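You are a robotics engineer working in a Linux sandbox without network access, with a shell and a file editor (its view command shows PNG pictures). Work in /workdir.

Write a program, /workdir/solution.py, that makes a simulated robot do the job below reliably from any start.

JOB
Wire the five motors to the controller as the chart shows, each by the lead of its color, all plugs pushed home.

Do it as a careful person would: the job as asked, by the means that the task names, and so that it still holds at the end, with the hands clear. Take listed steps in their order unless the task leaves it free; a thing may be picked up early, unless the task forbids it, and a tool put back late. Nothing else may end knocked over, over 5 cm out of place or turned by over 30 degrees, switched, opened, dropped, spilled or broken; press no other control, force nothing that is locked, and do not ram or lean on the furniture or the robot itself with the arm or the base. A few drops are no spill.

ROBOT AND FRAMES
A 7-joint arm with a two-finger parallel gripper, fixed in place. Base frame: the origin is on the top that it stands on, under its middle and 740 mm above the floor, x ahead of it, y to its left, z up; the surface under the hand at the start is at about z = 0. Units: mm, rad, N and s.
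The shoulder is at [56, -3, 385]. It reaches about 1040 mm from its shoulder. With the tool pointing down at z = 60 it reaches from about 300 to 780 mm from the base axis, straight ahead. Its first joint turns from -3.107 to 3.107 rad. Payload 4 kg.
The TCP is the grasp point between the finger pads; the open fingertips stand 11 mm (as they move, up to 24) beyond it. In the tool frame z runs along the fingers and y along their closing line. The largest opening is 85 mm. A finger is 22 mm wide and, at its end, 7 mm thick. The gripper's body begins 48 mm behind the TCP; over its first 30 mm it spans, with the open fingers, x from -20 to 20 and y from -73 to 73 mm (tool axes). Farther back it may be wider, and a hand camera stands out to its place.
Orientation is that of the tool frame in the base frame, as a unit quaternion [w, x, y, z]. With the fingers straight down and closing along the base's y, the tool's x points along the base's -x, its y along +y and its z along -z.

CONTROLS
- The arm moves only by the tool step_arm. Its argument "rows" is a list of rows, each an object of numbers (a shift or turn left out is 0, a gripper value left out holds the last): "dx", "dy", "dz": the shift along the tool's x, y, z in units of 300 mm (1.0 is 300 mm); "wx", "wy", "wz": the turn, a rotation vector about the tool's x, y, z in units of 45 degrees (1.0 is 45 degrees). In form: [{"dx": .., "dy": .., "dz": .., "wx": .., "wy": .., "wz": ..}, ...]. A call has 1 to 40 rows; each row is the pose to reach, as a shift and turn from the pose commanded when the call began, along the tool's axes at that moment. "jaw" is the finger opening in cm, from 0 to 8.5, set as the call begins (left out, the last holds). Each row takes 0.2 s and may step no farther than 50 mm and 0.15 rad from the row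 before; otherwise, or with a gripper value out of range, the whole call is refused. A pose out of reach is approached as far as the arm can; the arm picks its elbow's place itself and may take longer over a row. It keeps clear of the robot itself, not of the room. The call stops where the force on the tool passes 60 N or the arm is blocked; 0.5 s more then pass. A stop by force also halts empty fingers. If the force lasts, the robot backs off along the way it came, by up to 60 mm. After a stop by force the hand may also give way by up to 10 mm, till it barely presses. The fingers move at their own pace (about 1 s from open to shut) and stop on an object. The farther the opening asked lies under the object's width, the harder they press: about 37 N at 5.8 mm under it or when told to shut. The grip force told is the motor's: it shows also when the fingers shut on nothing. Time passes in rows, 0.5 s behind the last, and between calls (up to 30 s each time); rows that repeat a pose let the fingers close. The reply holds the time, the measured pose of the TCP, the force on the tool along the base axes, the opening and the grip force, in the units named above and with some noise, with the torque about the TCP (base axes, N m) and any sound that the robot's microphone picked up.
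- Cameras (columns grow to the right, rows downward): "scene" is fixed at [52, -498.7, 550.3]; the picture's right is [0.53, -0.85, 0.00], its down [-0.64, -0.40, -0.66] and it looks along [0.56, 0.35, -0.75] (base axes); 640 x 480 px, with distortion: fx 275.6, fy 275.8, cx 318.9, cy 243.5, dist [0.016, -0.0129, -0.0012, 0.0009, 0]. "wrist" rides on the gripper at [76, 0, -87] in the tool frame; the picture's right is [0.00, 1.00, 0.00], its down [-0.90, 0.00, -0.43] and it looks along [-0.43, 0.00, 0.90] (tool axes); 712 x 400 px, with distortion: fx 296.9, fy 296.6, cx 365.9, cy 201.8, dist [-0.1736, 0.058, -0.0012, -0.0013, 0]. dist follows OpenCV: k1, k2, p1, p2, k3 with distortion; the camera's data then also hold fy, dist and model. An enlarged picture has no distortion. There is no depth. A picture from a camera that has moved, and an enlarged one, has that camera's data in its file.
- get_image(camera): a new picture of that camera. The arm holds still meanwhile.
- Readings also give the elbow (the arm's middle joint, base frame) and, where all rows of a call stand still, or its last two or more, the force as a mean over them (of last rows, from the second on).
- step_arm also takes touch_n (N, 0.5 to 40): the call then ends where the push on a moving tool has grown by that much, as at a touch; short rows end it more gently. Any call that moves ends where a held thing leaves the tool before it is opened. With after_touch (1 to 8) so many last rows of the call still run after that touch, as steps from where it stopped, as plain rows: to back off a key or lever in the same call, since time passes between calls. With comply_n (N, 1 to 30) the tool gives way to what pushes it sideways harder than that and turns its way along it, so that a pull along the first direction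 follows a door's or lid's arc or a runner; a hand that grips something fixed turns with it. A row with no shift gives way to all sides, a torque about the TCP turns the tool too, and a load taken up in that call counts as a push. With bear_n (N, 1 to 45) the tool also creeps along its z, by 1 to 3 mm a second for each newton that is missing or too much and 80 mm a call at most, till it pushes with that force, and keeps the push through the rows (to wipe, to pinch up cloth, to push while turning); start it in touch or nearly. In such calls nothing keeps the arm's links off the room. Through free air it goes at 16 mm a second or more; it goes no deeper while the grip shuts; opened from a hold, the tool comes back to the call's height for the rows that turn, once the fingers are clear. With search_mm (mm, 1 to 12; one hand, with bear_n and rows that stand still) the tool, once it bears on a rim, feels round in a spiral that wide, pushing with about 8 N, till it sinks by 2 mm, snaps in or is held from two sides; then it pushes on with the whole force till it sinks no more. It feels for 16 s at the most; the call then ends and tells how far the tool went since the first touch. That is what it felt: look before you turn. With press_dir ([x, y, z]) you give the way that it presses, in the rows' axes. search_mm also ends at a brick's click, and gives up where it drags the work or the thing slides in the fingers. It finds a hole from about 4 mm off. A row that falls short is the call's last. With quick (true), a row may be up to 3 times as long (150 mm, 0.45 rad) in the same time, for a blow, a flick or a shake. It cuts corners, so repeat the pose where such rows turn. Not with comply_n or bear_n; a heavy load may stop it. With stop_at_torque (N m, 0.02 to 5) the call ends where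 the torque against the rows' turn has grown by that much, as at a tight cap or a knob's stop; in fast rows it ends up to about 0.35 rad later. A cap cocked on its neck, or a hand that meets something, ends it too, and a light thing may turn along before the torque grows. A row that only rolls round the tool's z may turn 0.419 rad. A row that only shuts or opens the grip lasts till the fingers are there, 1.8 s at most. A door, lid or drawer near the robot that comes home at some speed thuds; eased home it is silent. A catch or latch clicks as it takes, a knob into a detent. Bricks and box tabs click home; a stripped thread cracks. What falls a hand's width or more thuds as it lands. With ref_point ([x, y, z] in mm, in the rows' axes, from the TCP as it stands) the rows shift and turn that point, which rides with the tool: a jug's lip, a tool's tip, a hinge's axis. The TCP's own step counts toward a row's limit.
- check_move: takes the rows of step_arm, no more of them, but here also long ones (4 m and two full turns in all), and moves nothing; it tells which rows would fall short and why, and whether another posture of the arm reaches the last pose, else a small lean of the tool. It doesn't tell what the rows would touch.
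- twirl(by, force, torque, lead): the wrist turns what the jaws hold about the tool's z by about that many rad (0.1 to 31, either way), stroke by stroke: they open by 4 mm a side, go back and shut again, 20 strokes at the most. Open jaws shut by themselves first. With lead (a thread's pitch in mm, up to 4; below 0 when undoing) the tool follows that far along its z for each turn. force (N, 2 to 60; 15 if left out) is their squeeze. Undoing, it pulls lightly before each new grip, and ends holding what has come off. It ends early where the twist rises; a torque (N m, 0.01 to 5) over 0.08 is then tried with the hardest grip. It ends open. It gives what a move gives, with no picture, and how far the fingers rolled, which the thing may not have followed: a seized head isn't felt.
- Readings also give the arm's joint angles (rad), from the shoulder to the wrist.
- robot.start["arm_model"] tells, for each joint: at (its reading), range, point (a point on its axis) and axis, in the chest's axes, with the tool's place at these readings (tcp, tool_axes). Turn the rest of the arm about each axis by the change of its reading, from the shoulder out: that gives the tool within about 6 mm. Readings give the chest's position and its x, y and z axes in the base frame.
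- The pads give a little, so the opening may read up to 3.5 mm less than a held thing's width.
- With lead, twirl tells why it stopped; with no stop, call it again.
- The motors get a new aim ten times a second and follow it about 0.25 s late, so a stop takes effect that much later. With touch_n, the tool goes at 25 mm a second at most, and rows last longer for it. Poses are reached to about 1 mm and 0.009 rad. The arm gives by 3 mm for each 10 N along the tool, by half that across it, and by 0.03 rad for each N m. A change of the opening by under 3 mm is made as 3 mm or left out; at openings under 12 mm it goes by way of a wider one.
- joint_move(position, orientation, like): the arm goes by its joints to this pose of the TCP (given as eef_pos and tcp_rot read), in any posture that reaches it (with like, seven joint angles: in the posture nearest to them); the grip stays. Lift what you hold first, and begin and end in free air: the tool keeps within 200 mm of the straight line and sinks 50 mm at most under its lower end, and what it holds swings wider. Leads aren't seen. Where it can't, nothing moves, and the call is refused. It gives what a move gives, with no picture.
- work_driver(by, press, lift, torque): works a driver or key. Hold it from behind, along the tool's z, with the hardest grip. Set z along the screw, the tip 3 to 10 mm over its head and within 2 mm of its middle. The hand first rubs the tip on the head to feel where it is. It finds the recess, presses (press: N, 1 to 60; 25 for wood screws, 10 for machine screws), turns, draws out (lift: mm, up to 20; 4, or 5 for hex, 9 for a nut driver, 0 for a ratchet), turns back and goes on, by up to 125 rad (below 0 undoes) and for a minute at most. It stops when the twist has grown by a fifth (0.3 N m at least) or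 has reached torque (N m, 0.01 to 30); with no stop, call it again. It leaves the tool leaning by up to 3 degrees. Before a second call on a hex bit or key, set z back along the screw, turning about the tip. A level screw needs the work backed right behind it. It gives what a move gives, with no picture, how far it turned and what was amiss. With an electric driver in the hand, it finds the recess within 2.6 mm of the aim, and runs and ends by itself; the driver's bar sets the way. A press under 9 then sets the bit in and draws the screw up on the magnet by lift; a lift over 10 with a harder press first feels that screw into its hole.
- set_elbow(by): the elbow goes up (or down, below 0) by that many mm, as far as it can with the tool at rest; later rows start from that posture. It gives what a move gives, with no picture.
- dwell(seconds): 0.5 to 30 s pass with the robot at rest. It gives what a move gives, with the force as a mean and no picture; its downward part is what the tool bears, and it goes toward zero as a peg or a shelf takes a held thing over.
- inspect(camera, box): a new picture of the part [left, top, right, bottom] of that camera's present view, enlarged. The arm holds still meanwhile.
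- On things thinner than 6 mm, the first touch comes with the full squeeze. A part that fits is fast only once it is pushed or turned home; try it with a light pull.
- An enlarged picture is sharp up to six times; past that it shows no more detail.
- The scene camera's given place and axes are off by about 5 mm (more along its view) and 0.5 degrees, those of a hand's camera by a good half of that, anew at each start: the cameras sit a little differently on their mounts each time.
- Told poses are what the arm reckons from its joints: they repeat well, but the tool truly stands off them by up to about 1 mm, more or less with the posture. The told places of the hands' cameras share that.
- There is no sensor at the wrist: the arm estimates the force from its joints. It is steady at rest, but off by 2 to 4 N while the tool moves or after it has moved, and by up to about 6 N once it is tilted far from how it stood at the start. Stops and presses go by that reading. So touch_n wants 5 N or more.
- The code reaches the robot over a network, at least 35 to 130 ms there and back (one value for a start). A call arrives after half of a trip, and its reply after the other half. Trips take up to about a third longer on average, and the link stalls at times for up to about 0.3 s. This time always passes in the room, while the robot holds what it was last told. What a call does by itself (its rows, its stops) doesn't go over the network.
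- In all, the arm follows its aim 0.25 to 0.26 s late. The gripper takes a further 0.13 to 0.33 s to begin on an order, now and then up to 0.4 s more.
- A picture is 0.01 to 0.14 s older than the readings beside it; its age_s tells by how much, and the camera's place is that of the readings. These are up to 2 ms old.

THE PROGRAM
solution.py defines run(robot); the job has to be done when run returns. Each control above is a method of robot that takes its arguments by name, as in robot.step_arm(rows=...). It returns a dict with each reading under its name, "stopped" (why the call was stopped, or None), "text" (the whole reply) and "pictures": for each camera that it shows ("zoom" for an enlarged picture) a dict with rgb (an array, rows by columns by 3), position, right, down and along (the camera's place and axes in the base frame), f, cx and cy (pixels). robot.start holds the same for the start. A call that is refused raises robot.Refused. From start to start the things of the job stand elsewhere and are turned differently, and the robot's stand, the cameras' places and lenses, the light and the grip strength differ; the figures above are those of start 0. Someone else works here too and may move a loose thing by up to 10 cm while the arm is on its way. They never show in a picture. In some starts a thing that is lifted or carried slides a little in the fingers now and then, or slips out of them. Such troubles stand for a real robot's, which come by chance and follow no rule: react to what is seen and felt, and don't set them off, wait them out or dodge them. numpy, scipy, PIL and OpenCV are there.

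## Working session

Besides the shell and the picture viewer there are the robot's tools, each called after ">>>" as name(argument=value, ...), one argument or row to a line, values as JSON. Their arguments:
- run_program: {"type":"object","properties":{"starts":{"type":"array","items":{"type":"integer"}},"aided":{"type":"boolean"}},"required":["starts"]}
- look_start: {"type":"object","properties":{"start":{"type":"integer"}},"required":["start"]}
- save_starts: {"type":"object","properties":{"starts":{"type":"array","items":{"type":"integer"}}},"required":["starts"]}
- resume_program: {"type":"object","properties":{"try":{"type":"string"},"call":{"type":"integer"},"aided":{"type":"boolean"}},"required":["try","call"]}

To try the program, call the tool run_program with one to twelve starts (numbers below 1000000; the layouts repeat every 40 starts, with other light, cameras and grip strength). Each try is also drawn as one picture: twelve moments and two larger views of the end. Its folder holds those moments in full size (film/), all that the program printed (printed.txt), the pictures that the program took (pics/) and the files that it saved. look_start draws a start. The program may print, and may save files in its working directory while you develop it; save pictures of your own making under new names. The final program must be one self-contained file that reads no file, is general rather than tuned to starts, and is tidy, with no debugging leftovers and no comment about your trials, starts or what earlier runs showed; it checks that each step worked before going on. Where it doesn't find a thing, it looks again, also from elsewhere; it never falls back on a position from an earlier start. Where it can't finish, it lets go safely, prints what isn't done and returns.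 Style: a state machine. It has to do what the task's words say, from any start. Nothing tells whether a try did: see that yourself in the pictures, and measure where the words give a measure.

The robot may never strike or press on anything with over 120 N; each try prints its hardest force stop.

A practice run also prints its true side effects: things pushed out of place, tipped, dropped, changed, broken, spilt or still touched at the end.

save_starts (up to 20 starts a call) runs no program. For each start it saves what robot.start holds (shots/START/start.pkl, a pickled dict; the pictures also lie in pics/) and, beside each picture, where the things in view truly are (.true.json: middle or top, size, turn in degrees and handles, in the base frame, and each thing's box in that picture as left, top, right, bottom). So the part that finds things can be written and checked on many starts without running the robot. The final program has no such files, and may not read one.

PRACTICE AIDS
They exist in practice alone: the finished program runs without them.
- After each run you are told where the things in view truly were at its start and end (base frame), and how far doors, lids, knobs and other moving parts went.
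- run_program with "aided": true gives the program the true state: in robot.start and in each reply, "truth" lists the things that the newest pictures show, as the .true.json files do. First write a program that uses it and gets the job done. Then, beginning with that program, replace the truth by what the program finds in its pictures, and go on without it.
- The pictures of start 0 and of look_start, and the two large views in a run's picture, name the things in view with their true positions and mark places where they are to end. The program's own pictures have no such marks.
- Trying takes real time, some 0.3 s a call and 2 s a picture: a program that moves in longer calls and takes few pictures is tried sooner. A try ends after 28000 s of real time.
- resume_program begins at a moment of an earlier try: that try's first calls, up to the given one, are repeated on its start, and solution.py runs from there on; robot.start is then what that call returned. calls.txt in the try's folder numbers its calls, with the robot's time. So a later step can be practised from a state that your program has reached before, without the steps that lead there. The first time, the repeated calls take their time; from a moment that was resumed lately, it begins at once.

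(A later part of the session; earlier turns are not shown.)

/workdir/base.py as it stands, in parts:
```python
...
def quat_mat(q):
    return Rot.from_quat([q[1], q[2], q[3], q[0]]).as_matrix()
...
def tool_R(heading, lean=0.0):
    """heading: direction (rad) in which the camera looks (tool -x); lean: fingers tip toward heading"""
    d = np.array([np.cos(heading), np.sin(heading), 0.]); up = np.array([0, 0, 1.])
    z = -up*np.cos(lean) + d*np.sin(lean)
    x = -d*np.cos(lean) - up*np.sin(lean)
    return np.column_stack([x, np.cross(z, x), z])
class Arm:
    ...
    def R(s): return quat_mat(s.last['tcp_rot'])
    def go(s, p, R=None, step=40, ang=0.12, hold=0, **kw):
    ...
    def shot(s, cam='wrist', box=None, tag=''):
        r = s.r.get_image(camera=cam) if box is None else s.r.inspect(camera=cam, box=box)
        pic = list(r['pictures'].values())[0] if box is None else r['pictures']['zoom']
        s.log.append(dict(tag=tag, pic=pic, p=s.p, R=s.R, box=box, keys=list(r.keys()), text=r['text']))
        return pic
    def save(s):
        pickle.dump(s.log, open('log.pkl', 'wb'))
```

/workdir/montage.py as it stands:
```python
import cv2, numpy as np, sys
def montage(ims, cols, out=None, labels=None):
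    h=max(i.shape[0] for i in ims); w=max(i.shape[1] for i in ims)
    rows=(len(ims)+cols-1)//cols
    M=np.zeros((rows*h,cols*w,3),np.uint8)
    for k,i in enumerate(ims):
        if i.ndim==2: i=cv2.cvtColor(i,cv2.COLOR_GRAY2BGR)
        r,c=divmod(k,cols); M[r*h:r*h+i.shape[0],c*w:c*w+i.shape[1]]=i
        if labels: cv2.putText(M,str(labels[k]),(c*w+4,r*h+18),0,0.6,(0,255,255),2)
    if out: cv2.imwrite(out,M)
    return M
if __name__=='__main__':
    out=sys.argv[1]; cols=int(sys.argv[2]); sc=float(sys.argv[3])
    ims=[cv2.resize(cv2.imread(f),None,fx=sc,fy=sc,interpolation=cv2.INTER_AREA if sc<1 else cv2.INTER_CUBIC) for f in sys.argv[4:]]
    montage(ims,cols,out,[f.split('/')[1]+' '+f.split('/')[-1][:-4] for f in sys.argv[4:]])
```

```bash
cd /workdir; ls runs/003_start0 runs/003_start0/*/; cat runs/003_start0/calls.txt | cut -c1-200; python3 - <<'E'
import pickle,glob,cv2
from montage import montage
f=glob.glob('runs/003_start0/**/log.pkl',recursive=True)[0]
L=pickle.load(open(f,'rb'))
for l in L: print(l['box'],{k:(v if k!='rgb' else v.shape) for k,v in l['pic'].items()})
print(L[2]['text'],L[2]['keys'])
montage([l['pic']['rgb'][...,::-1] for l in L[:6]],2,'v/a.png')
montage([l['pic']['rgb'][...,::-1] for l in L[6:]],2,'v/b.png')
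E
```

```text
runs/003_start0:
calls.txt
film
film.png
log.pkl
pics
printed.txt
solution.py

runs/003_start0/film/:
00_0s.png
01_0s.png
02_6s.png
03_6s.png
04_6s.png
05_6s.png
06_11s.png
07_11s.png
08_11s.png
09_11s.png
10_11s.png
11_11s.png

runs/003_start0/pics/:
000_scene.json
000_scene.png
000_wrist.json
000_wrist.png
002_wrist.json
002_wrist.png
004_wrist.json
004_wrist.png
005_zoom.json
005_zoom.png
008_wrist.json
008_wrist.png
009_zoom.json
009_zoom.png
010_zoom.json
010_zoom.png
012_wrist.json
012_wrist.png
013_zoom.json
013_zoom.png
014_zoom.json
014_zoom.png
016_wrist.json
016_wrist.png
017_zoom.json
017_zoom.png
1 1.9 s step_arm
2 2.0 s get_image
3 3.7 s step_arm
4 3.8 s get_image
5 3.9 s inspect
6 5.8 s step_arm
7 5.9 s get_image
8 6.1 s inspect
9 6.2 s inspect
10 7.9 s step_arm
11 8.0 s get_image
12 8.3 s inspect
13 8.4 s inspect
14 10.5 s step_arm
15 10.7 s get_image
16 10.8 s inspect
None {'position': array([ 237.5, -373.2,  336.5]), 'right': array([-0.6164,  0.7874,  0.0021]), 'down': array([0.7112, 0.5557, 0.4305]), 'along': array([ 0.3379,  0.2669, -0.9026]), 'f': 296.9, 'cx': 365.9, 'cy': 201.8, 'fy': 296.6, 'dist': array([-0.1736,  0.058 , -0.0012, -0.0013,  0.    ]), 'model': 'radial', 'age_s': 0.042, 'rgb': (400, 712, 3)}
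None {'position': array([ 253. , -360.6,  176.8]), 'right': array([-6.152e-01,  7.884e-01, -6.000e-04]), 'down': array([0.7116, 0.5555, 0.4302]), 'along': array([ 0.3395,  0.2642, -0.9028]), 'f': 296.9, 'cx': 365.9, 'cy': 201.8, 'fy': 296.6, 'dist': array([-0.1736,  0.058 , -0.0012, -0.0013,  0.    ]), 'model': 'radial', 'age_s': 0.029, 'rgb': (400, 712, 3)}
[266, 100, 466, 250] {'position': array([ 253. , -360.7,  177. ]), 'right': array([-0.6152,  0.7884, -0.0015]), 'down': array([0.7113, 0.5559, 0.4303]), 'along': array([ 0.34  ,  0.2636, -0.9027]), 'f': 758.3, 'cx': 355.1, 'cy': 270.9, 'age_s': 0.035, 'rgb': (398, 712, 3)}
None {'position': array([ 207.5, -396.3,   87.3]), 'right': array([-0.615 ,  0.7886,  0.0015]), 'down': array([0.3238, 0.2508, 0.9123]), 'along': array([ 0.719 ,  0.5616, -0.4095]), 'f': 296.9, 'cx': 365.9, 'cy': 201.8, 'fy': 296.6, 'dist': array([-0.1736,  0.058 , -0.0012, -0.0013,  0.    ]), 'model': 'radial', 'age_s': 0.022, 'rgb': (400, 712, 3)}
[266, 100, 466, 250] {'position': array([ 207.6, -396.3,   87.2]), 'right': array([-0.615 ,  0.7885,  0.0018]), 'down': array([0.3243, 0.2509, 0.9121]), 'along': array([ 0.7188,  0.5616, -0.4099]), 'f': 758.3, 'cx': 355.1, 'cy': 270.9, 'age_s': 0.015, 'rgb': (398, 712, 3)}
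[306, 140, 426, 230] {'position': array([ 207.7, -396.2,   87.2]), 'right': array([-0.6153,  0.7883,  0.002 ]), 'down': array([0.3245, 0.2511, 0.912 ]), 'along': array([ 0.7184,  0.5618, -0.4102]), 'f': 1293.6, 'cx': 355.1, 'cy': 273.3, 'age_s': 0.045, 'rgb': (398, 712, 3)}
None {'position': array([ 313.5, -531.1,   86.6]), 'right': array([-0.6169,  0.7871,  0.0036]), 'down': array([0.325 , 0.2507, 0.9118]), 'along': array([ 0.7168,  0.5637, -0.4104]), 'f': 296.9, 'cx': 365.9, 'cy': 201.8, 'fy': 296.6, 'dist': array([-0.1736,  0.058 , -0.0012, -0.0013,  0.    ]), 'model': 'radial', 'age_s': 0.019, 'rgb': (400, 712, 3)}
[266, 100, 466, 250] {'position': array([ 313. , -531.4,   87. ]), 'right': array([-0.6155,  0.7882,  0.0018]), 'down': array([0.3246, 0.2515, 0.9118]), 'along': array([ 0.7181,  0.5619, -0.4106]), 'f': 758.3, 'cx': 355.1, 'cy': 270.9, 'age_s': 0.025, 'rgb': (398, 712, 3)}
[306, 140, 426, 230] {'position': array([ 312.9, -531.4,   87. ]), 'right': array([-0.6154,  0.7883,  0.0017]), 'down': array([0.3246, 0.2515, 0.9118]), 'along': array([ 0.7182,  0.5617, -0.4106]), 'f': 1293.6, 'cx': 355.1, 'cy': 273.3, 'age_s': 0.042, 'rgb': (398, 712, 3)}
None {'position': array([ 312. , -492.8,  167.2]), 'right': array([-0.3208,  0.9471, -0.0094]), 'down': array([0.8525, 0.2931, 0.433 ]), 'along': array([ 0.4128,  0.1309, -0.9014]), 'f': 296.9, 'cx': 365.9, 'cy': 201.8, 'fy': 296.6, 'dist': array([-0.1736,  0.058 , -0.0012, -0.0013,  0.    ]), 'model': 'radial', 'age_s': 0.035, 'rgb': (400, 712, 3)}
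[266, 100, 466, 250] {'position': array([ 312.1, -492.8,  167.1]), 'right': array([-0.3214,  0.9469, -0.0092]), 'down': array([0.8523, 0.2935, 0.4329]), 'along': array([ 0.4126,  0.1313, -0.9014]), 'f': 758.3, 'cx': 355.1, 'cy': 270.9, 'age_s': 0.018, 'rgb': (398, 712, 3)}
2.55 times; it has an f, cx and cy of its own ['stopped', 'text', '2.55 times; it has an f, cx and cy of its own', 'truth', 'pictures']
```

View /workdir/v/a.png

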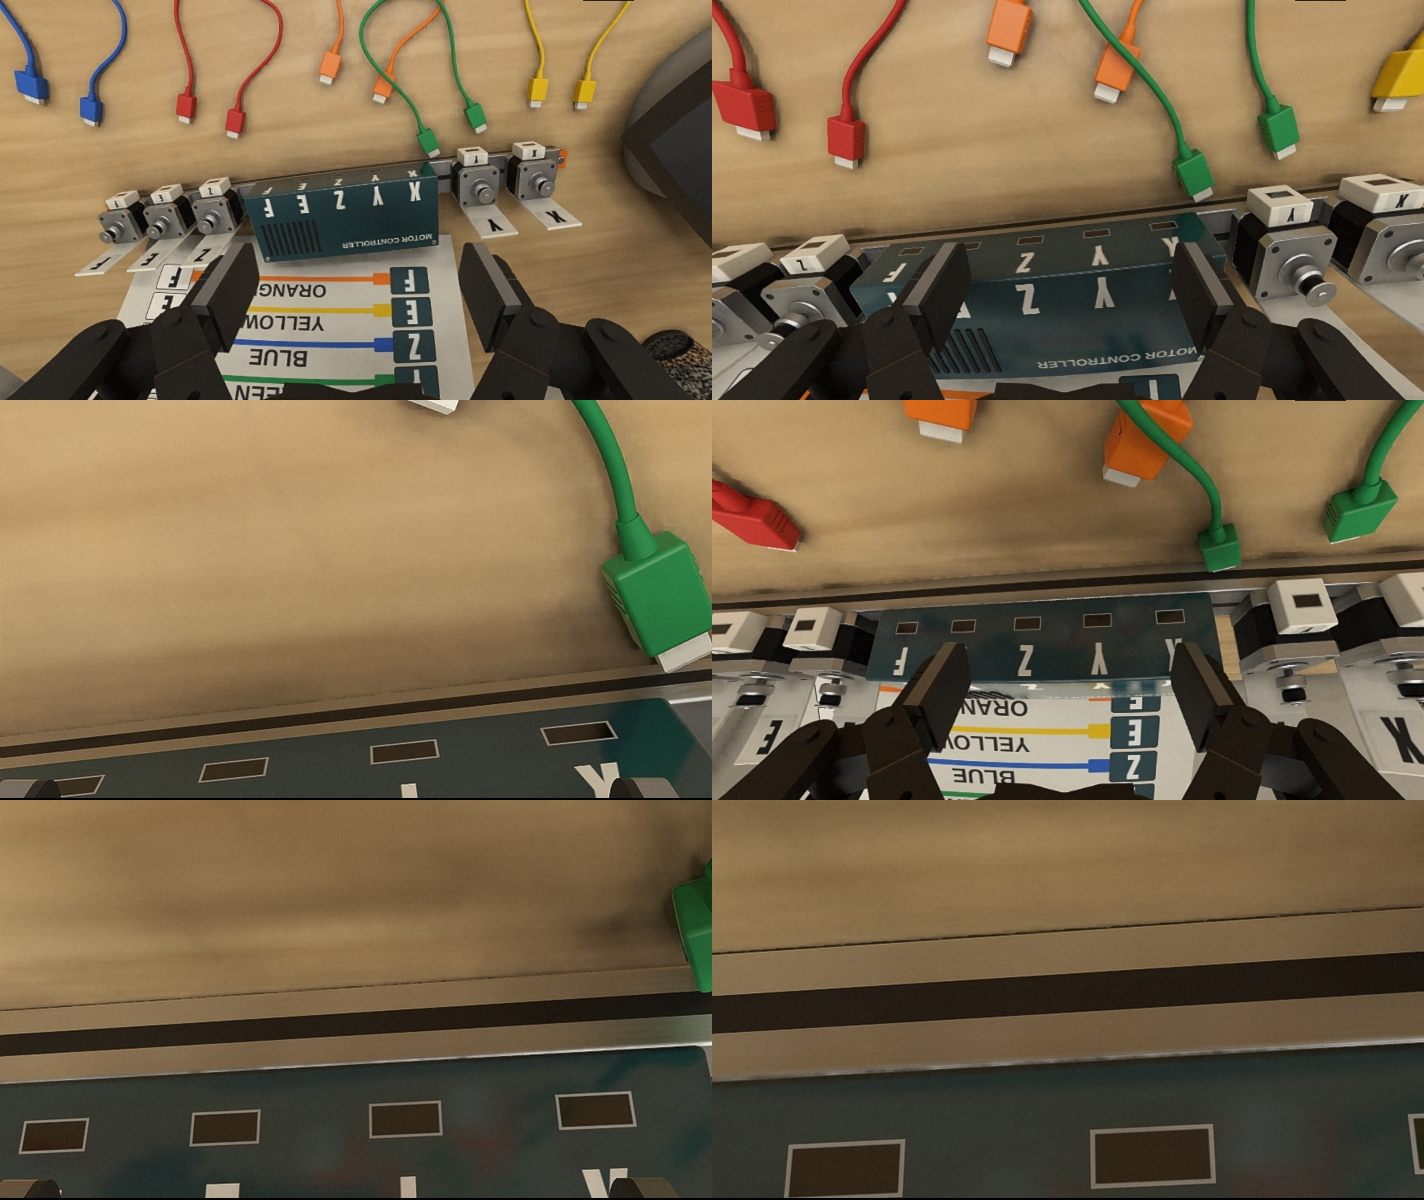

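View /workdir/v/b.png

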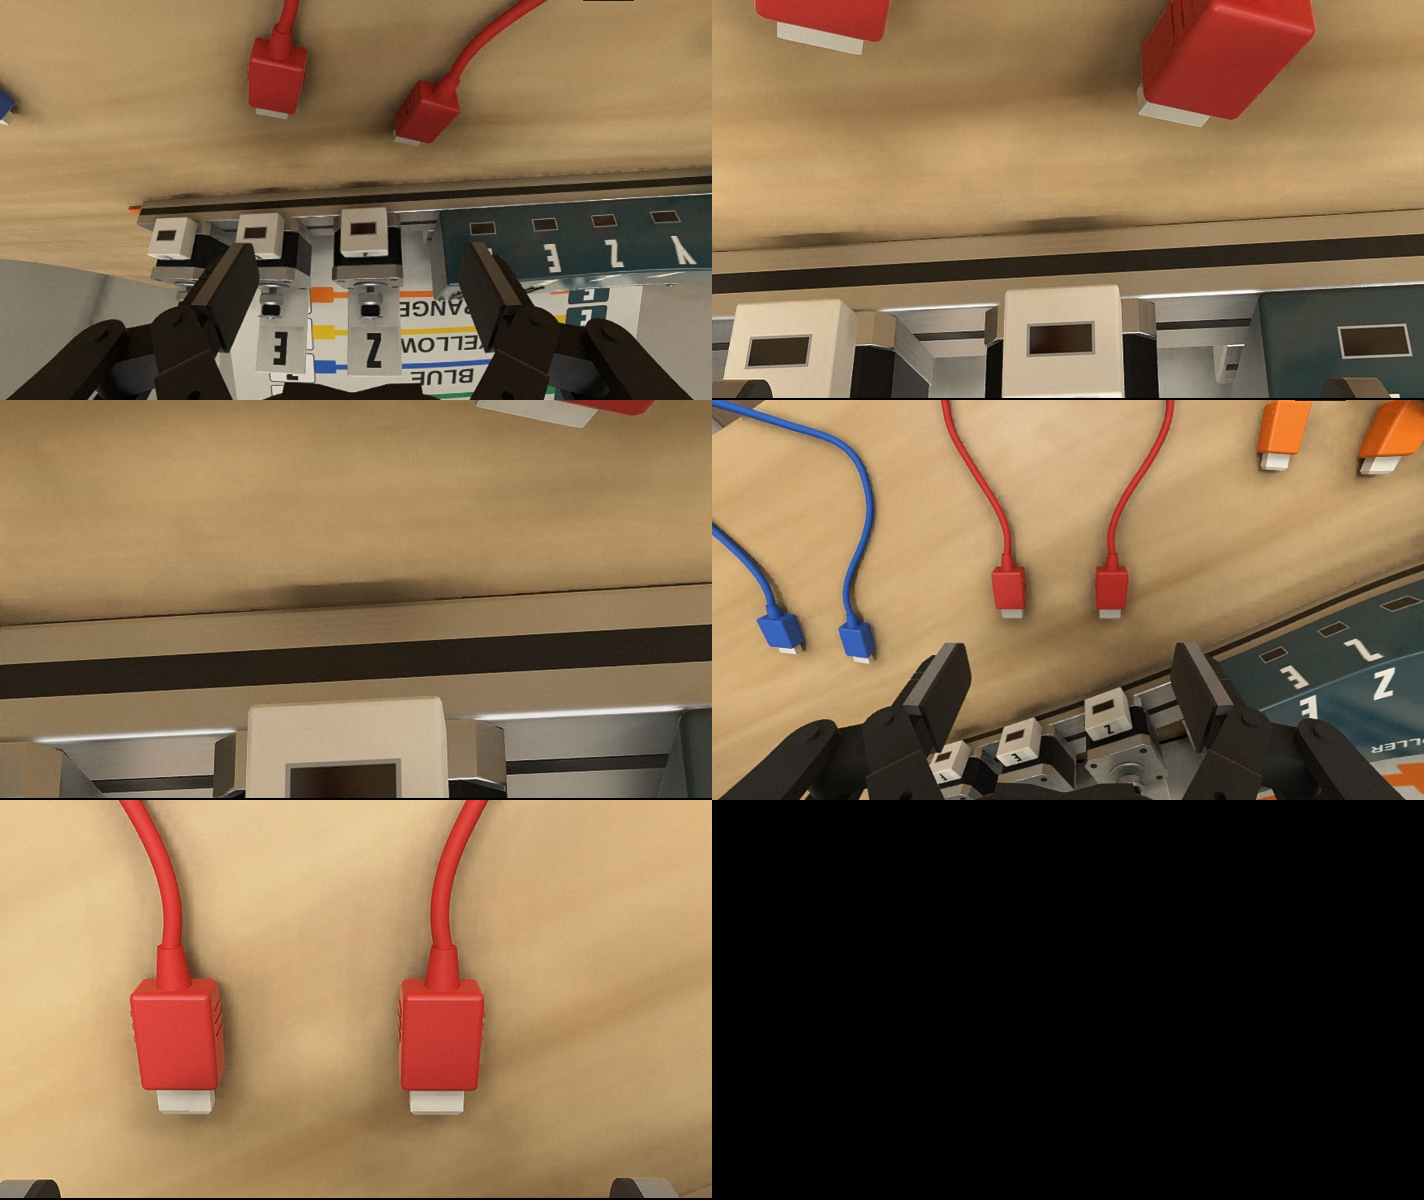

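```bash
cd /workdir; python3 - <<'E'
import json,pickle,numpy as np
for s in range(40):
    d=pickle.load(open(f'shots/{s}/start.pkl','rb'))
    t=json.load(open(f'shots/{s}/pics/000_scene.true.json'))['things']
    P=[x for x in t if 'plug' in x['name']]
    j1=np.array(d['arm_model']['point'][0][:2])
    r=sorted(int(np.linalg.norm(np.array(x['centre'][:2])-j1)) for x in P)
    odd=[(x['name'],x['centre'][2],x['tilt'],x['foot_top_z']) for x in P if x['centre'][2]!=6 or x['tilt']!=90]
    print(s,j1,d['chest position'][2],r,odd,set(tuple(x['size']) for x in P),d['joint angles'][0], d['arm_model']['range'][3])
E
python3 - <<'E'
import cv2
from montage import montage
ims=[cv2.resize(cv2.imread(f'/workdir/runs/003_start0/film/{n}.png'),None,fx=1,fy=1) for n in ['02_6s','06_11s']]
print(ims[0].shape)
a=cv2.imread('/workdir/shots/4/pics/000_scene.png')[100:320,300:520]
b=cv2.imread('/workdir/shots/7/pics/000_scene.png')[0:170,90:260]
montage(ims+[cv2.resize(a,(480,480),interpolation=cv2.INTER_CUBIC),cv2.resize(b,(480,480),interpolation=cv2.INTER_CUBIC)],2,'/workdir/v/a.png')
E
```

```text
0 [60.  0.] 384.8 [162, 217, 279, 328, 385, 444, 547, 605, 729, 785] [] {(18.0, 12.0, 41.0)} -0.937 [0.03491, 2.53073]
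1 [60.  0.] 384.7 [242, 300, 414, 462, 565, 622, 630, 680, 711, 771] [('blue plug', 7.0, 88, [0.0, 13.0]), ('yellow plug', 6.0, 89, [0.0, 13.0])] {(18.0, 12.0, 41.0)} -0.447 [0.03491, 2.53073]
2 [60.  0.] 384.9 [242, 301, 348, 406, 475, 530, 594, 650, 754, 812] [('yellow plug', 6.0, 89, [0.0, 12.0]), ('orange plug', 7.0, 87, [0.0, 14.0])] {(18.0, 12.0, 41.0)} 0.166 [0.03491, 2.53073]
3 [60.  0.] 384.8 [195, 247, 284, 338, 496, 526, 613, 667, 743, 783] [('orange plug', 6.0, 89, [0.0, 12.0])] {(18.0, 12.0, 41.0)} -1.587 [0.03491, 2.53073]
4 [60.  0.] 384.7 [276, 366, 382, 441, 480, 559, 644, 696, 785, 843] [('yellow plug', 10.0, 91, [3.0, 18.0]), ('orange plug', 6.0, 88, [0.0, 13.0])] {(18.0, 12.0, 41.0)} -0.501 [0.03491, 2.53073]
5 [60.  0.] 385.0 [226, 283, 284, 328, 531, 574, 588, 630, 727, 779] [('red plug', 6.0, 88, [0.0, 13.0]), ('red plug', 6.0, 89, [0.0, 13.0])] {(18.0, 12.0, 41.0)} -1.264 [0.03491, 2.53073]
6 [60.  0.] 384.7 [120, 158, 350, 399, 430, 490, 631, 692, 776, 831] [('green plug', 6.0, 89, [0.0, 12.0])] {(18.0, 12.0, 41.0)} -0.909 [0.03491, 2.53073]
7 [60.  0.] 384.9 [201, 261, 379, 402, 425, 451, 632, 657, 692, 714] [('red plug', 6.0, 88, [0.0, 13.0]), ('red plug', 7.0, 88, [0.0, 13.0])] {(18.0, 12.0, 41.0)} -0.611 [0.03491, 2.53073]
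8 [60.  0.] 384.9 [229, 282, 355, 419, 510, 569, 664, 721, 807, 864] [('green plug', 6.0, 89, [0.0, 13.0])] {(18.0, 12.0, 41.0)} 0.757 [0.03491, 2.53073]
9 [60.  0.] 384.8 [278, 338, 360, 406, 539, 592, 622, 678, 833, 893] [] {(18.0, 12.0, 41.0)} 0.25 [0.03491, 2.53073]
10 [60.  0.] 384.8 [132, 171, 281, 341, 435, 489, 659, 716, 774, 824] [] {(18.0, 12.0, 41.0)} -0.052 [0.03491, 2.53073]
11 [60.  0.] 384.9 [309, 361, 367, 418, 474, 532, 643, 703, 780, 839] [] {(18.0, 12.0, 41.0)} -0.248 [0.03491, 2.53073]
12 [60.  0.] 384.7 [220, 258, 446, 503, 608, 663, 718, 777, 833, 892] [] {(18.0, 12.0, 41.0)} -0.375 [0.03491, 2.53073]
13 [60.  0.] 384.7 [298, 330, 370, 426, 497, 530, 654, 711, 792, 852] [('red plug', 6.0, 89, [0.0, 13.0])] {(18.0, 12.0, 41.0)} -0.396 [0.03491, 2.53073]
14 [60.  0.] 384.8 [164, 224, 459, 489, 568, 626, 647, 705, 778, 830] [] {(18.0, 12.0, 41.0)} -1.115 [0.03491, 2.53073]
15 [60.  0.] 384.7 [258, 309, 384, 443, 535, 583, 640, 698, 762, 819] [] {(18.0, 12.0, 41.0)} -0.969 [0.03491, 2.53073]
16 [60.  0.] 384.9 [214, 274, 371, 428, 522, 580, 658, 715, 734, 788] [] {(18.0, 12.0, 41.0)} 0.119 [0.03491, 2.53073]
17 [60.  0.] 384.9 [218, 277, 362, 416, 489, 549, 642, 700, 790, 845] [('green plug', 6.0, 88, [0.0, 13.0])] {(18.0, 12.0, 41.0)} -1.021 [0.03491, 2.53073]
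18 [60.  0.] 384.8 [140, 183, 366, 427, 431, 490, 563, 623, 821, 873] [] {(18.0, 12.0, 41.0)} 0.36 [0.03491, 2.53073]
19 [60.  0.] 384.9 [235, 271, 343, 395, 480, 539, 595, 654, 822, 868] [] {(18.0, 12.0, 41.0)} 0.093 [0.03491, 2.53073]
20 [60.  0.] 384.8 [152, 205, 406, 466, 515, 575, 699, 751, 821, 876] [] {(18.0, 12.0, 41.0)} -0.515 [0.03491, 2.53073]
21 [60.  0.] 384.9 [134, 194, 282, 342, 448, 509, 622, 678, 806, 860] [] {(18.0, 12.0, 41.0)} -0.883 [0.03491, 2.53073]
22 [60.  0.] 384.8 [206, 266, 362, 419, 497, 553, 566, 624, 783, 842] [('orange plug', 7.0, 88, [0.0, 13.0])] {(18.0, 12.0, 41.0)} 0.29 [0.03491, 2.53073]
23 [60.  0.] 384.9 [230, 288, 344, 404, 500, 554, 651, 710, 867, 925] [('green plug', 6.0, 88, [0.0, 13.0])] {(18.0, 12.0, 41.0)} -0.469 [0.03491, 2.53073]
24 [60.  0.] 384.7 [158, 178, 324, 344, 406, 480, 539, 580, 749, 806] [('green plug', 6.0, 88, [0.0, 13.0])] {(18.0, 12.0, 41.0)} -1.157 [0.03491, 2.53073]
25 [60.  0.] 384.8 [264, 317, 320, 368, 485, 543, 648, 707, 790, 848] [] {(18.0, 12.0, 41.0)} -0.281 [0.03491, 2.53073]
26 [60.  0.] 384.9 [219, 278, 316, 376, 436, 490, 565, 623, 760, 812] [('blue plug', 6.0, 91, [0.0, 13.0])] {(18.0, 12.0, 41.0)} -1.773 [0.03491, 2.53073]
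27 [60.  0.] 384.6 [273, 333, 420, 464, 547, 607, 688, 748, 816, 875] [('red plug', 6.0, 89, [0.0, 13.0]), ('blue plug', 6.0, 91, [0.0, 13.0])] {(18.0, 12.0, 41.0)} -0.038 [0.03491, 2.53073]
28 [60.  0.] 384.7 [253, 313, 385, 438, 482, 542, 683, 739, 817, 874] [] {(18.0, 12.0, 41.0)} -0.243 [0.03491, 2.53073]
29 [60.  0.] 384.8 [179, 235, 391, 440, 487, 538, 604, 664, 846, 904] [] {(18.0, 12.0, 41.0)} -0.38 [0.03491, 2.53073]
30 [60.  0.] 384.9 [208, 268, 325, 384, 447, 498, 613, 672, 767, 819] [('red plug', 7.0, 87, [0.0, 14.0])] {(18.0, 12.0, 41.0)} -1.129 [0.03491, 2.53073]
31 [60.  0.] 384.7 [160, 212, 412, 448, 537, 594, 665, 716, 802, 860] [] {(18.0, 12.0, 41.0)} -0.37 [0.03491, 2.53073]
32 [60.  0.] 384.8 [312, 358, 423, 478, 509, 569, 670, 729, 786, 846] [] {(18.0, 12.0, 41.0)} 0.021 [0.03491, 2.53073]
33 [60.  0.] 384.8 [243, 296, 333, 391, 553, 612, 620, 678, 749, 805] [] {(18.0, 12.0, 41.0)} -0.374 [0.03491, 2.53073]
34 [60.  0.] 384.7 [269, 309, 327, 364, 503, 551, 645, 708, 811, 865] [('red plug', 6.0, 88, [0.0, 13.0])] {(18.0, 12.0, 41.0)} -0.866 [0.03491, 2.53073]
35 [60.  0.] 384.7 [195, 219, 409, 466, 499, 558, 619, 678, 810, 869] [] {(18.0, 12.0, 41.0)} -0.663 [0.03491, 2.53073]
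36 [60.  0.] 384.8 [185, 244, 410, 454, 514, 568, 666, 723, 789, 848] [] {(18.0, 12.0, 41.0)} 0.314 [0.03491, 2.53073]
37 [60.  0.] 384.9 [206, 226, 418, 448, 606, 665, 672, 732, 839, 899] [] {(18.0, 12.0, 41.0)} -0.773 [0.03491, 2.53073]
38 [60.  0.] 384.9 [289, 300, 331, 359, 482, 527, 600, 632, 827, 886] [('blue plug', 7.0, 87, [0.0, 14.0])] {(18.0, 12.0, 41.0)} -0.136 [0.03491, 2.53073]
39 [60.  0.] 384.8 [309, 349, 386, 444, 500, 560, 703, 760, 840, 900] [('green plug', 6.0, 88, [0.0, 13.0]), ('yellow plug', 6.0, 88, [0.0, 13.0])] {(18.0, 12.0, 41.0)} -0.782 [0.03491, 2.53073]
(400, 640, 3)
```

View /workdir/v/a.png

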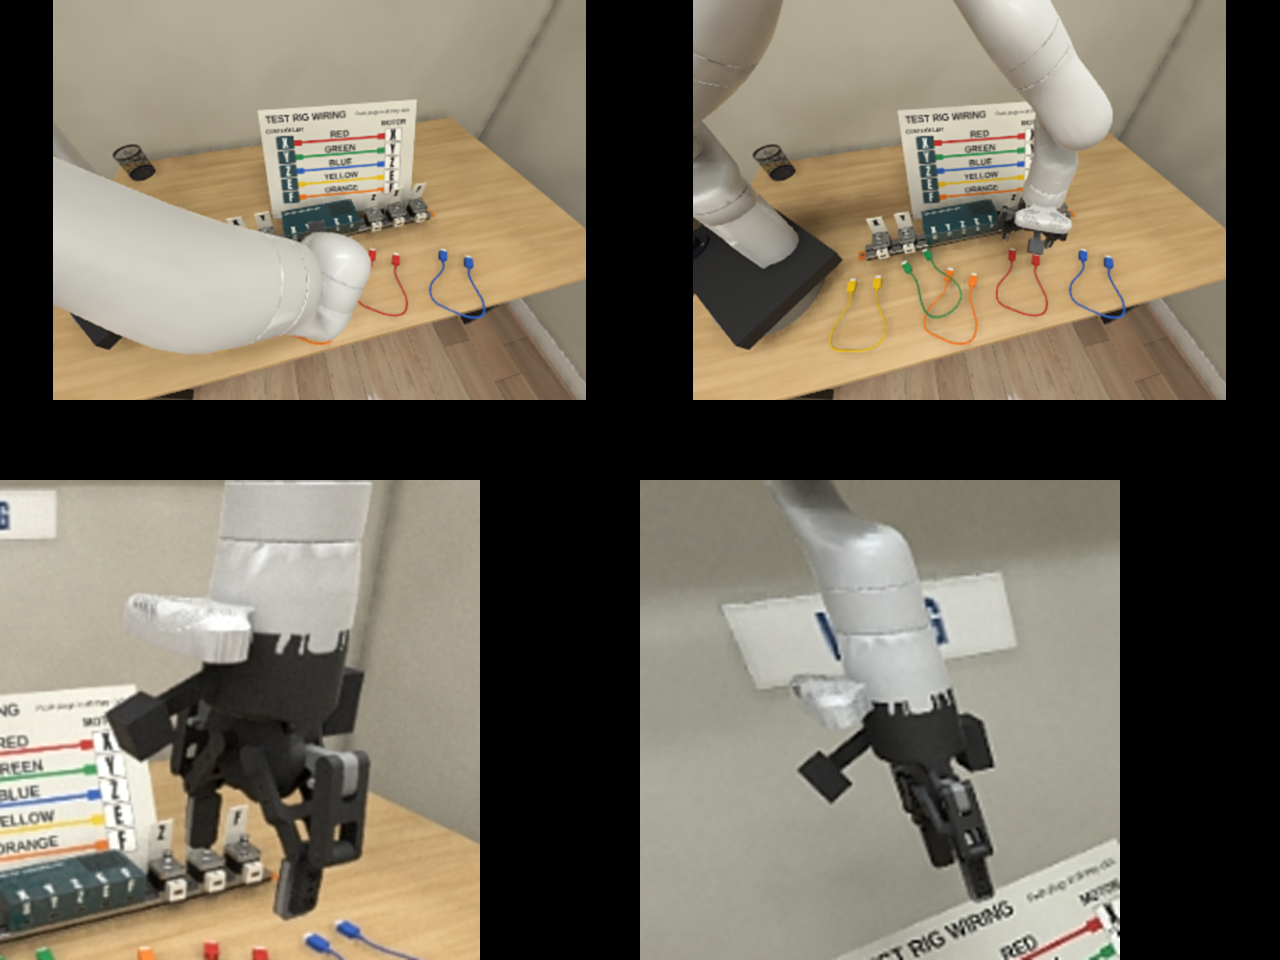

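```bash
cd /workdir; cat > cam.py <<'E'
import numpy as np, cv2
class Cam:
    def __init__(s,p):
        s.C=np.array(p['position'],float); s.R=np.array([p['right'],p['down'],p['along']],float)
        U,_,V=np.linalg.svd(s.R); s.R=U@V
        s.K=np.array([[p['f'],0,p['cx']],[0,p.get('fy',p['f']),p['cy']],[0,0,1.]]); s.d=np.array(p.get('dist',np.zeros(5)),float)
    def proj(s,X):
        X=np.asarray(X,float); sh=X.shape[:-1]
        return cv2.projectPoints((X.reshape(-1,3)-s.C)@s.R.T,np.zeros(3),np.zeros(3),s.K,s.d)[0].reshape(*sh,2)
    def ray(s,px):
        px=np.asarray(px,float).reshape(-1,1,2)
        n=cv2.undistortPointsIter(px,s.K,s.d,None,None,(3,50,1e-9)).reshape(-1,2)
        d=np.c_[n,np.ones(len(n))]@s.R
        return d/np.linalg.norm(d,axis=1,keepdims=True)
    def onz(s,px,z):
        d=s.ray(px); return s.C+d*((z-s.C[2])/d[:,2])[:,None]
def tri(obs):
    A=np.zeros((3,3));b=np.zeros(3)
    for c,px in obs:
        d=c.ray(px)[0]; M=np.eye(3)-np.outer(d,d); A+=M;b+=M@c.C
    return np.linalg.solve(A,b)
E
python3 - <<'E'
import pickle,numpy as np
from cam import *
L=pickle.load(open('/workdir/runs/003_start0/log.pkl','rb'))
C=[Cam(l['pic']) for l in L]
# controller sockets X,Y,Z,E,F
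o={'cX':[(1,(1161-712,230)),(3,(1170-712,616-400)),(2,(578,734-400)),(4,(595,1110-800))],
'cY':[(1,(1097-712,235)),(3,(1097-712,620-400)),(2,(404,751-400)),(4,(405,1119-800)),(6,(664,217))],
'cZ':[(1,(1029-712,240)),(3,(1027-712,623-400)),(2,(233,769-400)),(4,(225,1127-800)),(6,(603,221))],
'cE':[(3,(963-712,626-400)),(4,(54,1135-800)),(6,(545,224)),(9,(1333-712,629-400))],
'cF':[(3,(906-712,627-400)),(6,(483,228)),(9,(1273-712,654-400)),(7,(1373-712,341))],
'mY':[(1,(1275-712,196)),(3,(1307-712,600-400))],
'mZ':[(3,(804-712,623-400)),(6,(363,228)),(9,(1102-712,708-400)),(7,(1061-712,339))],
'mE':[(3,(724-712,626-400)),(6,(257,232)),(9,(1012-712,737-400)),(7,(778-712,352))],
'mF':[(6,(168,235)),(9,(944-712,757-400))]}
P={k:tri([(C[i],p) for i,p in v]) for k,v in o.items()}
u=P['cF']-P['cX'];u[2]=0;u/=np.linalg.norm(u);v=np.array([-u[1],u[0],0])
print(np.degrees(np.arctan2(u[1],u[0])),P['cZ'])
for k,p in P.items(): print(k,p.round(1),((p-P['cZ'])@u).round(1),((p-P['cZ'])@v).round(1))
E
```

```text
-49.8957819239432 [ 343.96124592 -325.07573762   32.06021693]
cX [ 291.  -269.3   31.2] -76.8 -4.5
cY [ 317.1 -297.3   31.8] -38.5 -2.6
cZ [ 344.  -325.1   32.1] 0.0 0.0
cE [ 352.3 -355.2   40.3] 28.4 -13.0
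cF [ 383.4 -379.    37.3] 66.6 -4.5
mY [ 233.7 -229.4   31.2] -144.2 -22.7
mZ [ 437.9 -435.7   32.3] 145.1 0.6
mE [ 486.3 -481.    31.2] 211.0 8.4
mF [ 530.3 -526.6   32.3] 274.2 12.8
```

```bash
cd /workdir; cat cam.py >> base.py; cat >> base.py <<'E'
def zoom_at(a, X, k, tag=''):
    w = a.r.start['pictures']['wrist']
    R0 = quat_mat(a.r.start['tcp_rot']); p0 = np.array(a.r.start['eef_pos'])
    c = Cam(w); T = a.R @ R0.T
    c.C = a.p + T @ (c.C - p0); c.R = c.R @ T.T
    x, y = c.proj(X); hw, hh = 356/k, 200/k
    x = np.clip(x, hw, 712-hw); y = np.clip(y, hh, 400-hh)
    return a.shot(box=[int(x-hw), int(y-hh), int(x+hw), int(y+hh)], tag=tag)
E
cat base.py > solution.py; cat >> solution.py <<'E'
def run(robot):
    a = Arm(robot)
    yaw = np.radians(-48)
    u = np.array([np.cos(yaw), np.sin(yaw), 0]); v = np.array([-u[1], u[0], 0]); up=np.array([0,0,1.])
    h = yaw+np.pi/2
    c = np.array([344., -325, 32])
    a.go(c - 60*v + 150*up, tool_R(h))
    for du in [-200,-145,-77,0,77,145,210,274]:
        S = c+du*u
        for dh,dist,z in [(-0.5,70,30),(0,55,20),(0.5,70,30),(0,90,70)]:
            d = np.array([np.cos(h+dh),np.sin(h+dh),0])
            a.go(S - dist*d + z*up, tool_R(h+dh), hold=2)
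            zoom_at(a,S,3 if dh else 4,tag=f's{du}')
    P = np.array([391.,-507,6]); hp=np.radians(19)
    a.go(P+[0,0,120],tool_R(hp))
    for dh in [0,-0.8,-1.57,-2.4,-2.9]:
        d = np.array([np.cos(hp+dh),np.sin(hp+dh),0])
        a.go(P+[0,0,130],tool_R(hp+dh))
        a.go(P-(25 if abs(dh)<2 else 0)*d+[0,0,45 if abs(dh)<2 else 75],tool_R(hp+dh),hold=2)
        zoom_at(a,P,6,tag='p')
    a.go(P+[0,0,130])
    a.save()
E
```

```text
(no output)
```

>>> run_program(
  starts=[0],
)

```text
start 0: the program ran to its end; ended at 93 s after 82 calls; force stops 0; side effects: none; picture: runs/004_start0/film.png
truly, at the start (base frame, mm): red motor lead middle [297.0, -508.0, 3.0]; red plug middle [371.0, -451.0, 6.0], turned -71.0 degrees; red plug middle [391.0, -507.0, 6.0], turned -71.0 degrees; green motor lead middle [193.0, -339.0, 9.0]; green plug middle [201.0, -241.0, 6.0], turned -22.0 degrees; green plug middle [257.0, -263.0, 6.0], turned -22.0 degrees; blue motor lead middle [386.0, -654.0, 3.0]; blue plug middle [466.0, -606.0, 6.0], turned -77.0 degrees; blue plug middle [479.0, -664.0, 6.0], turned -77.0 degrees; yellow motor lead middle [44.0, -238.0, 3.0]; yellow plug middle [94.0, -159.0, 6.0], turned -51.0 degrees; yellow plug middle [132.0, -205.0, 6.0], turned -51.0 degrees; orange motor lead middle [165.0, -398.0, 3.0]; orange plug middle [239.0, -341.0, 6.0], turned -71.0 degrees; orange plug middle [259.0, -398.0, 6.0], turned -71.0 degrees; wiring chart middle [536.0, -257.0, 133.0], turned -52.0 degrees
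truly, at the end (base frame, mm): red motor lead middle [297.0, -508.0, 3.0]; red plug middle [371.0, -451.0, 6.0], turned -71.0 degrees; red plug middle [391.0, -507.0, 6.0], turned -71.0 degrees; green motor lead middle [193.0, -339.0, 9.0]; green plug middle [201.0, -241.0, 6.0], turned -22.0 degrees; green plug middle [257.0, -263.0, 6.0], turned -22.0 degrees; blue motor lead middle [386.0, -654.0, 3.0]; blue plug middle [466.0, -606.0, 6.0], turned -77.0 degrees; blue plug middle [479.0, -664.0, 6.0], turned -77.0 degrees; yellow motor lead middle [44.0, -238.0, 3.0]; yellow plug middle [94.0, -159.0, 6.0], turned -51.0 degrees; yellow plug middle [132.0, -205.0, 6.0], turned -51.0 degrees; orange motor lead middle [165.0, -398.0, 3.0]; orange plug middle [239.0, -341.0, 6.0], turned -71.0 degrees; orange plug middle [259.0, -398.0, 6.0], turned -71.0 degrees; wiring chart middle [536.0, -257.0, 133.0], turned -52.0 degrees
```

```bash
cd /workdir; python3 - <<'E'
import pickle,glob,cv2
from montage import montage
L=pickle.load(open('runs/004_start0/log.pkl','rb'))
montage([cv2.resize(l['pic']['rgb'][...,::-1],None,fx=.55,fy=.55,interpolation=cv2.INTER_AREA) for l in L[:32]],4,'v/a.png',range(32))
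montage([l['pic']['rgb'][...,::-1] for l in L[32:]+[L[21]]],2,'v/b.png')
print([l['pic']['f'] for l in L])
E
```

```text
[778.9, 1021.3, 757.1, 1059.8, 757.5, 1021.3, 757.9, 1059.8, 757.9, 1020.5, 757.5, 1060.7, 757.5, 1023.8, 757.5, 1059.8, 757.9, 1022.2, 757.1, 1061.6, 757.5, 1018.9, 757.5, 1062.5, 757.1, 1022.2, 757.5, 1059.8, 757.9, 1021.3, 757.9, 1058.9, 1700.0, 1718.4, 1695.4, 1739.7, 1757.7]
```

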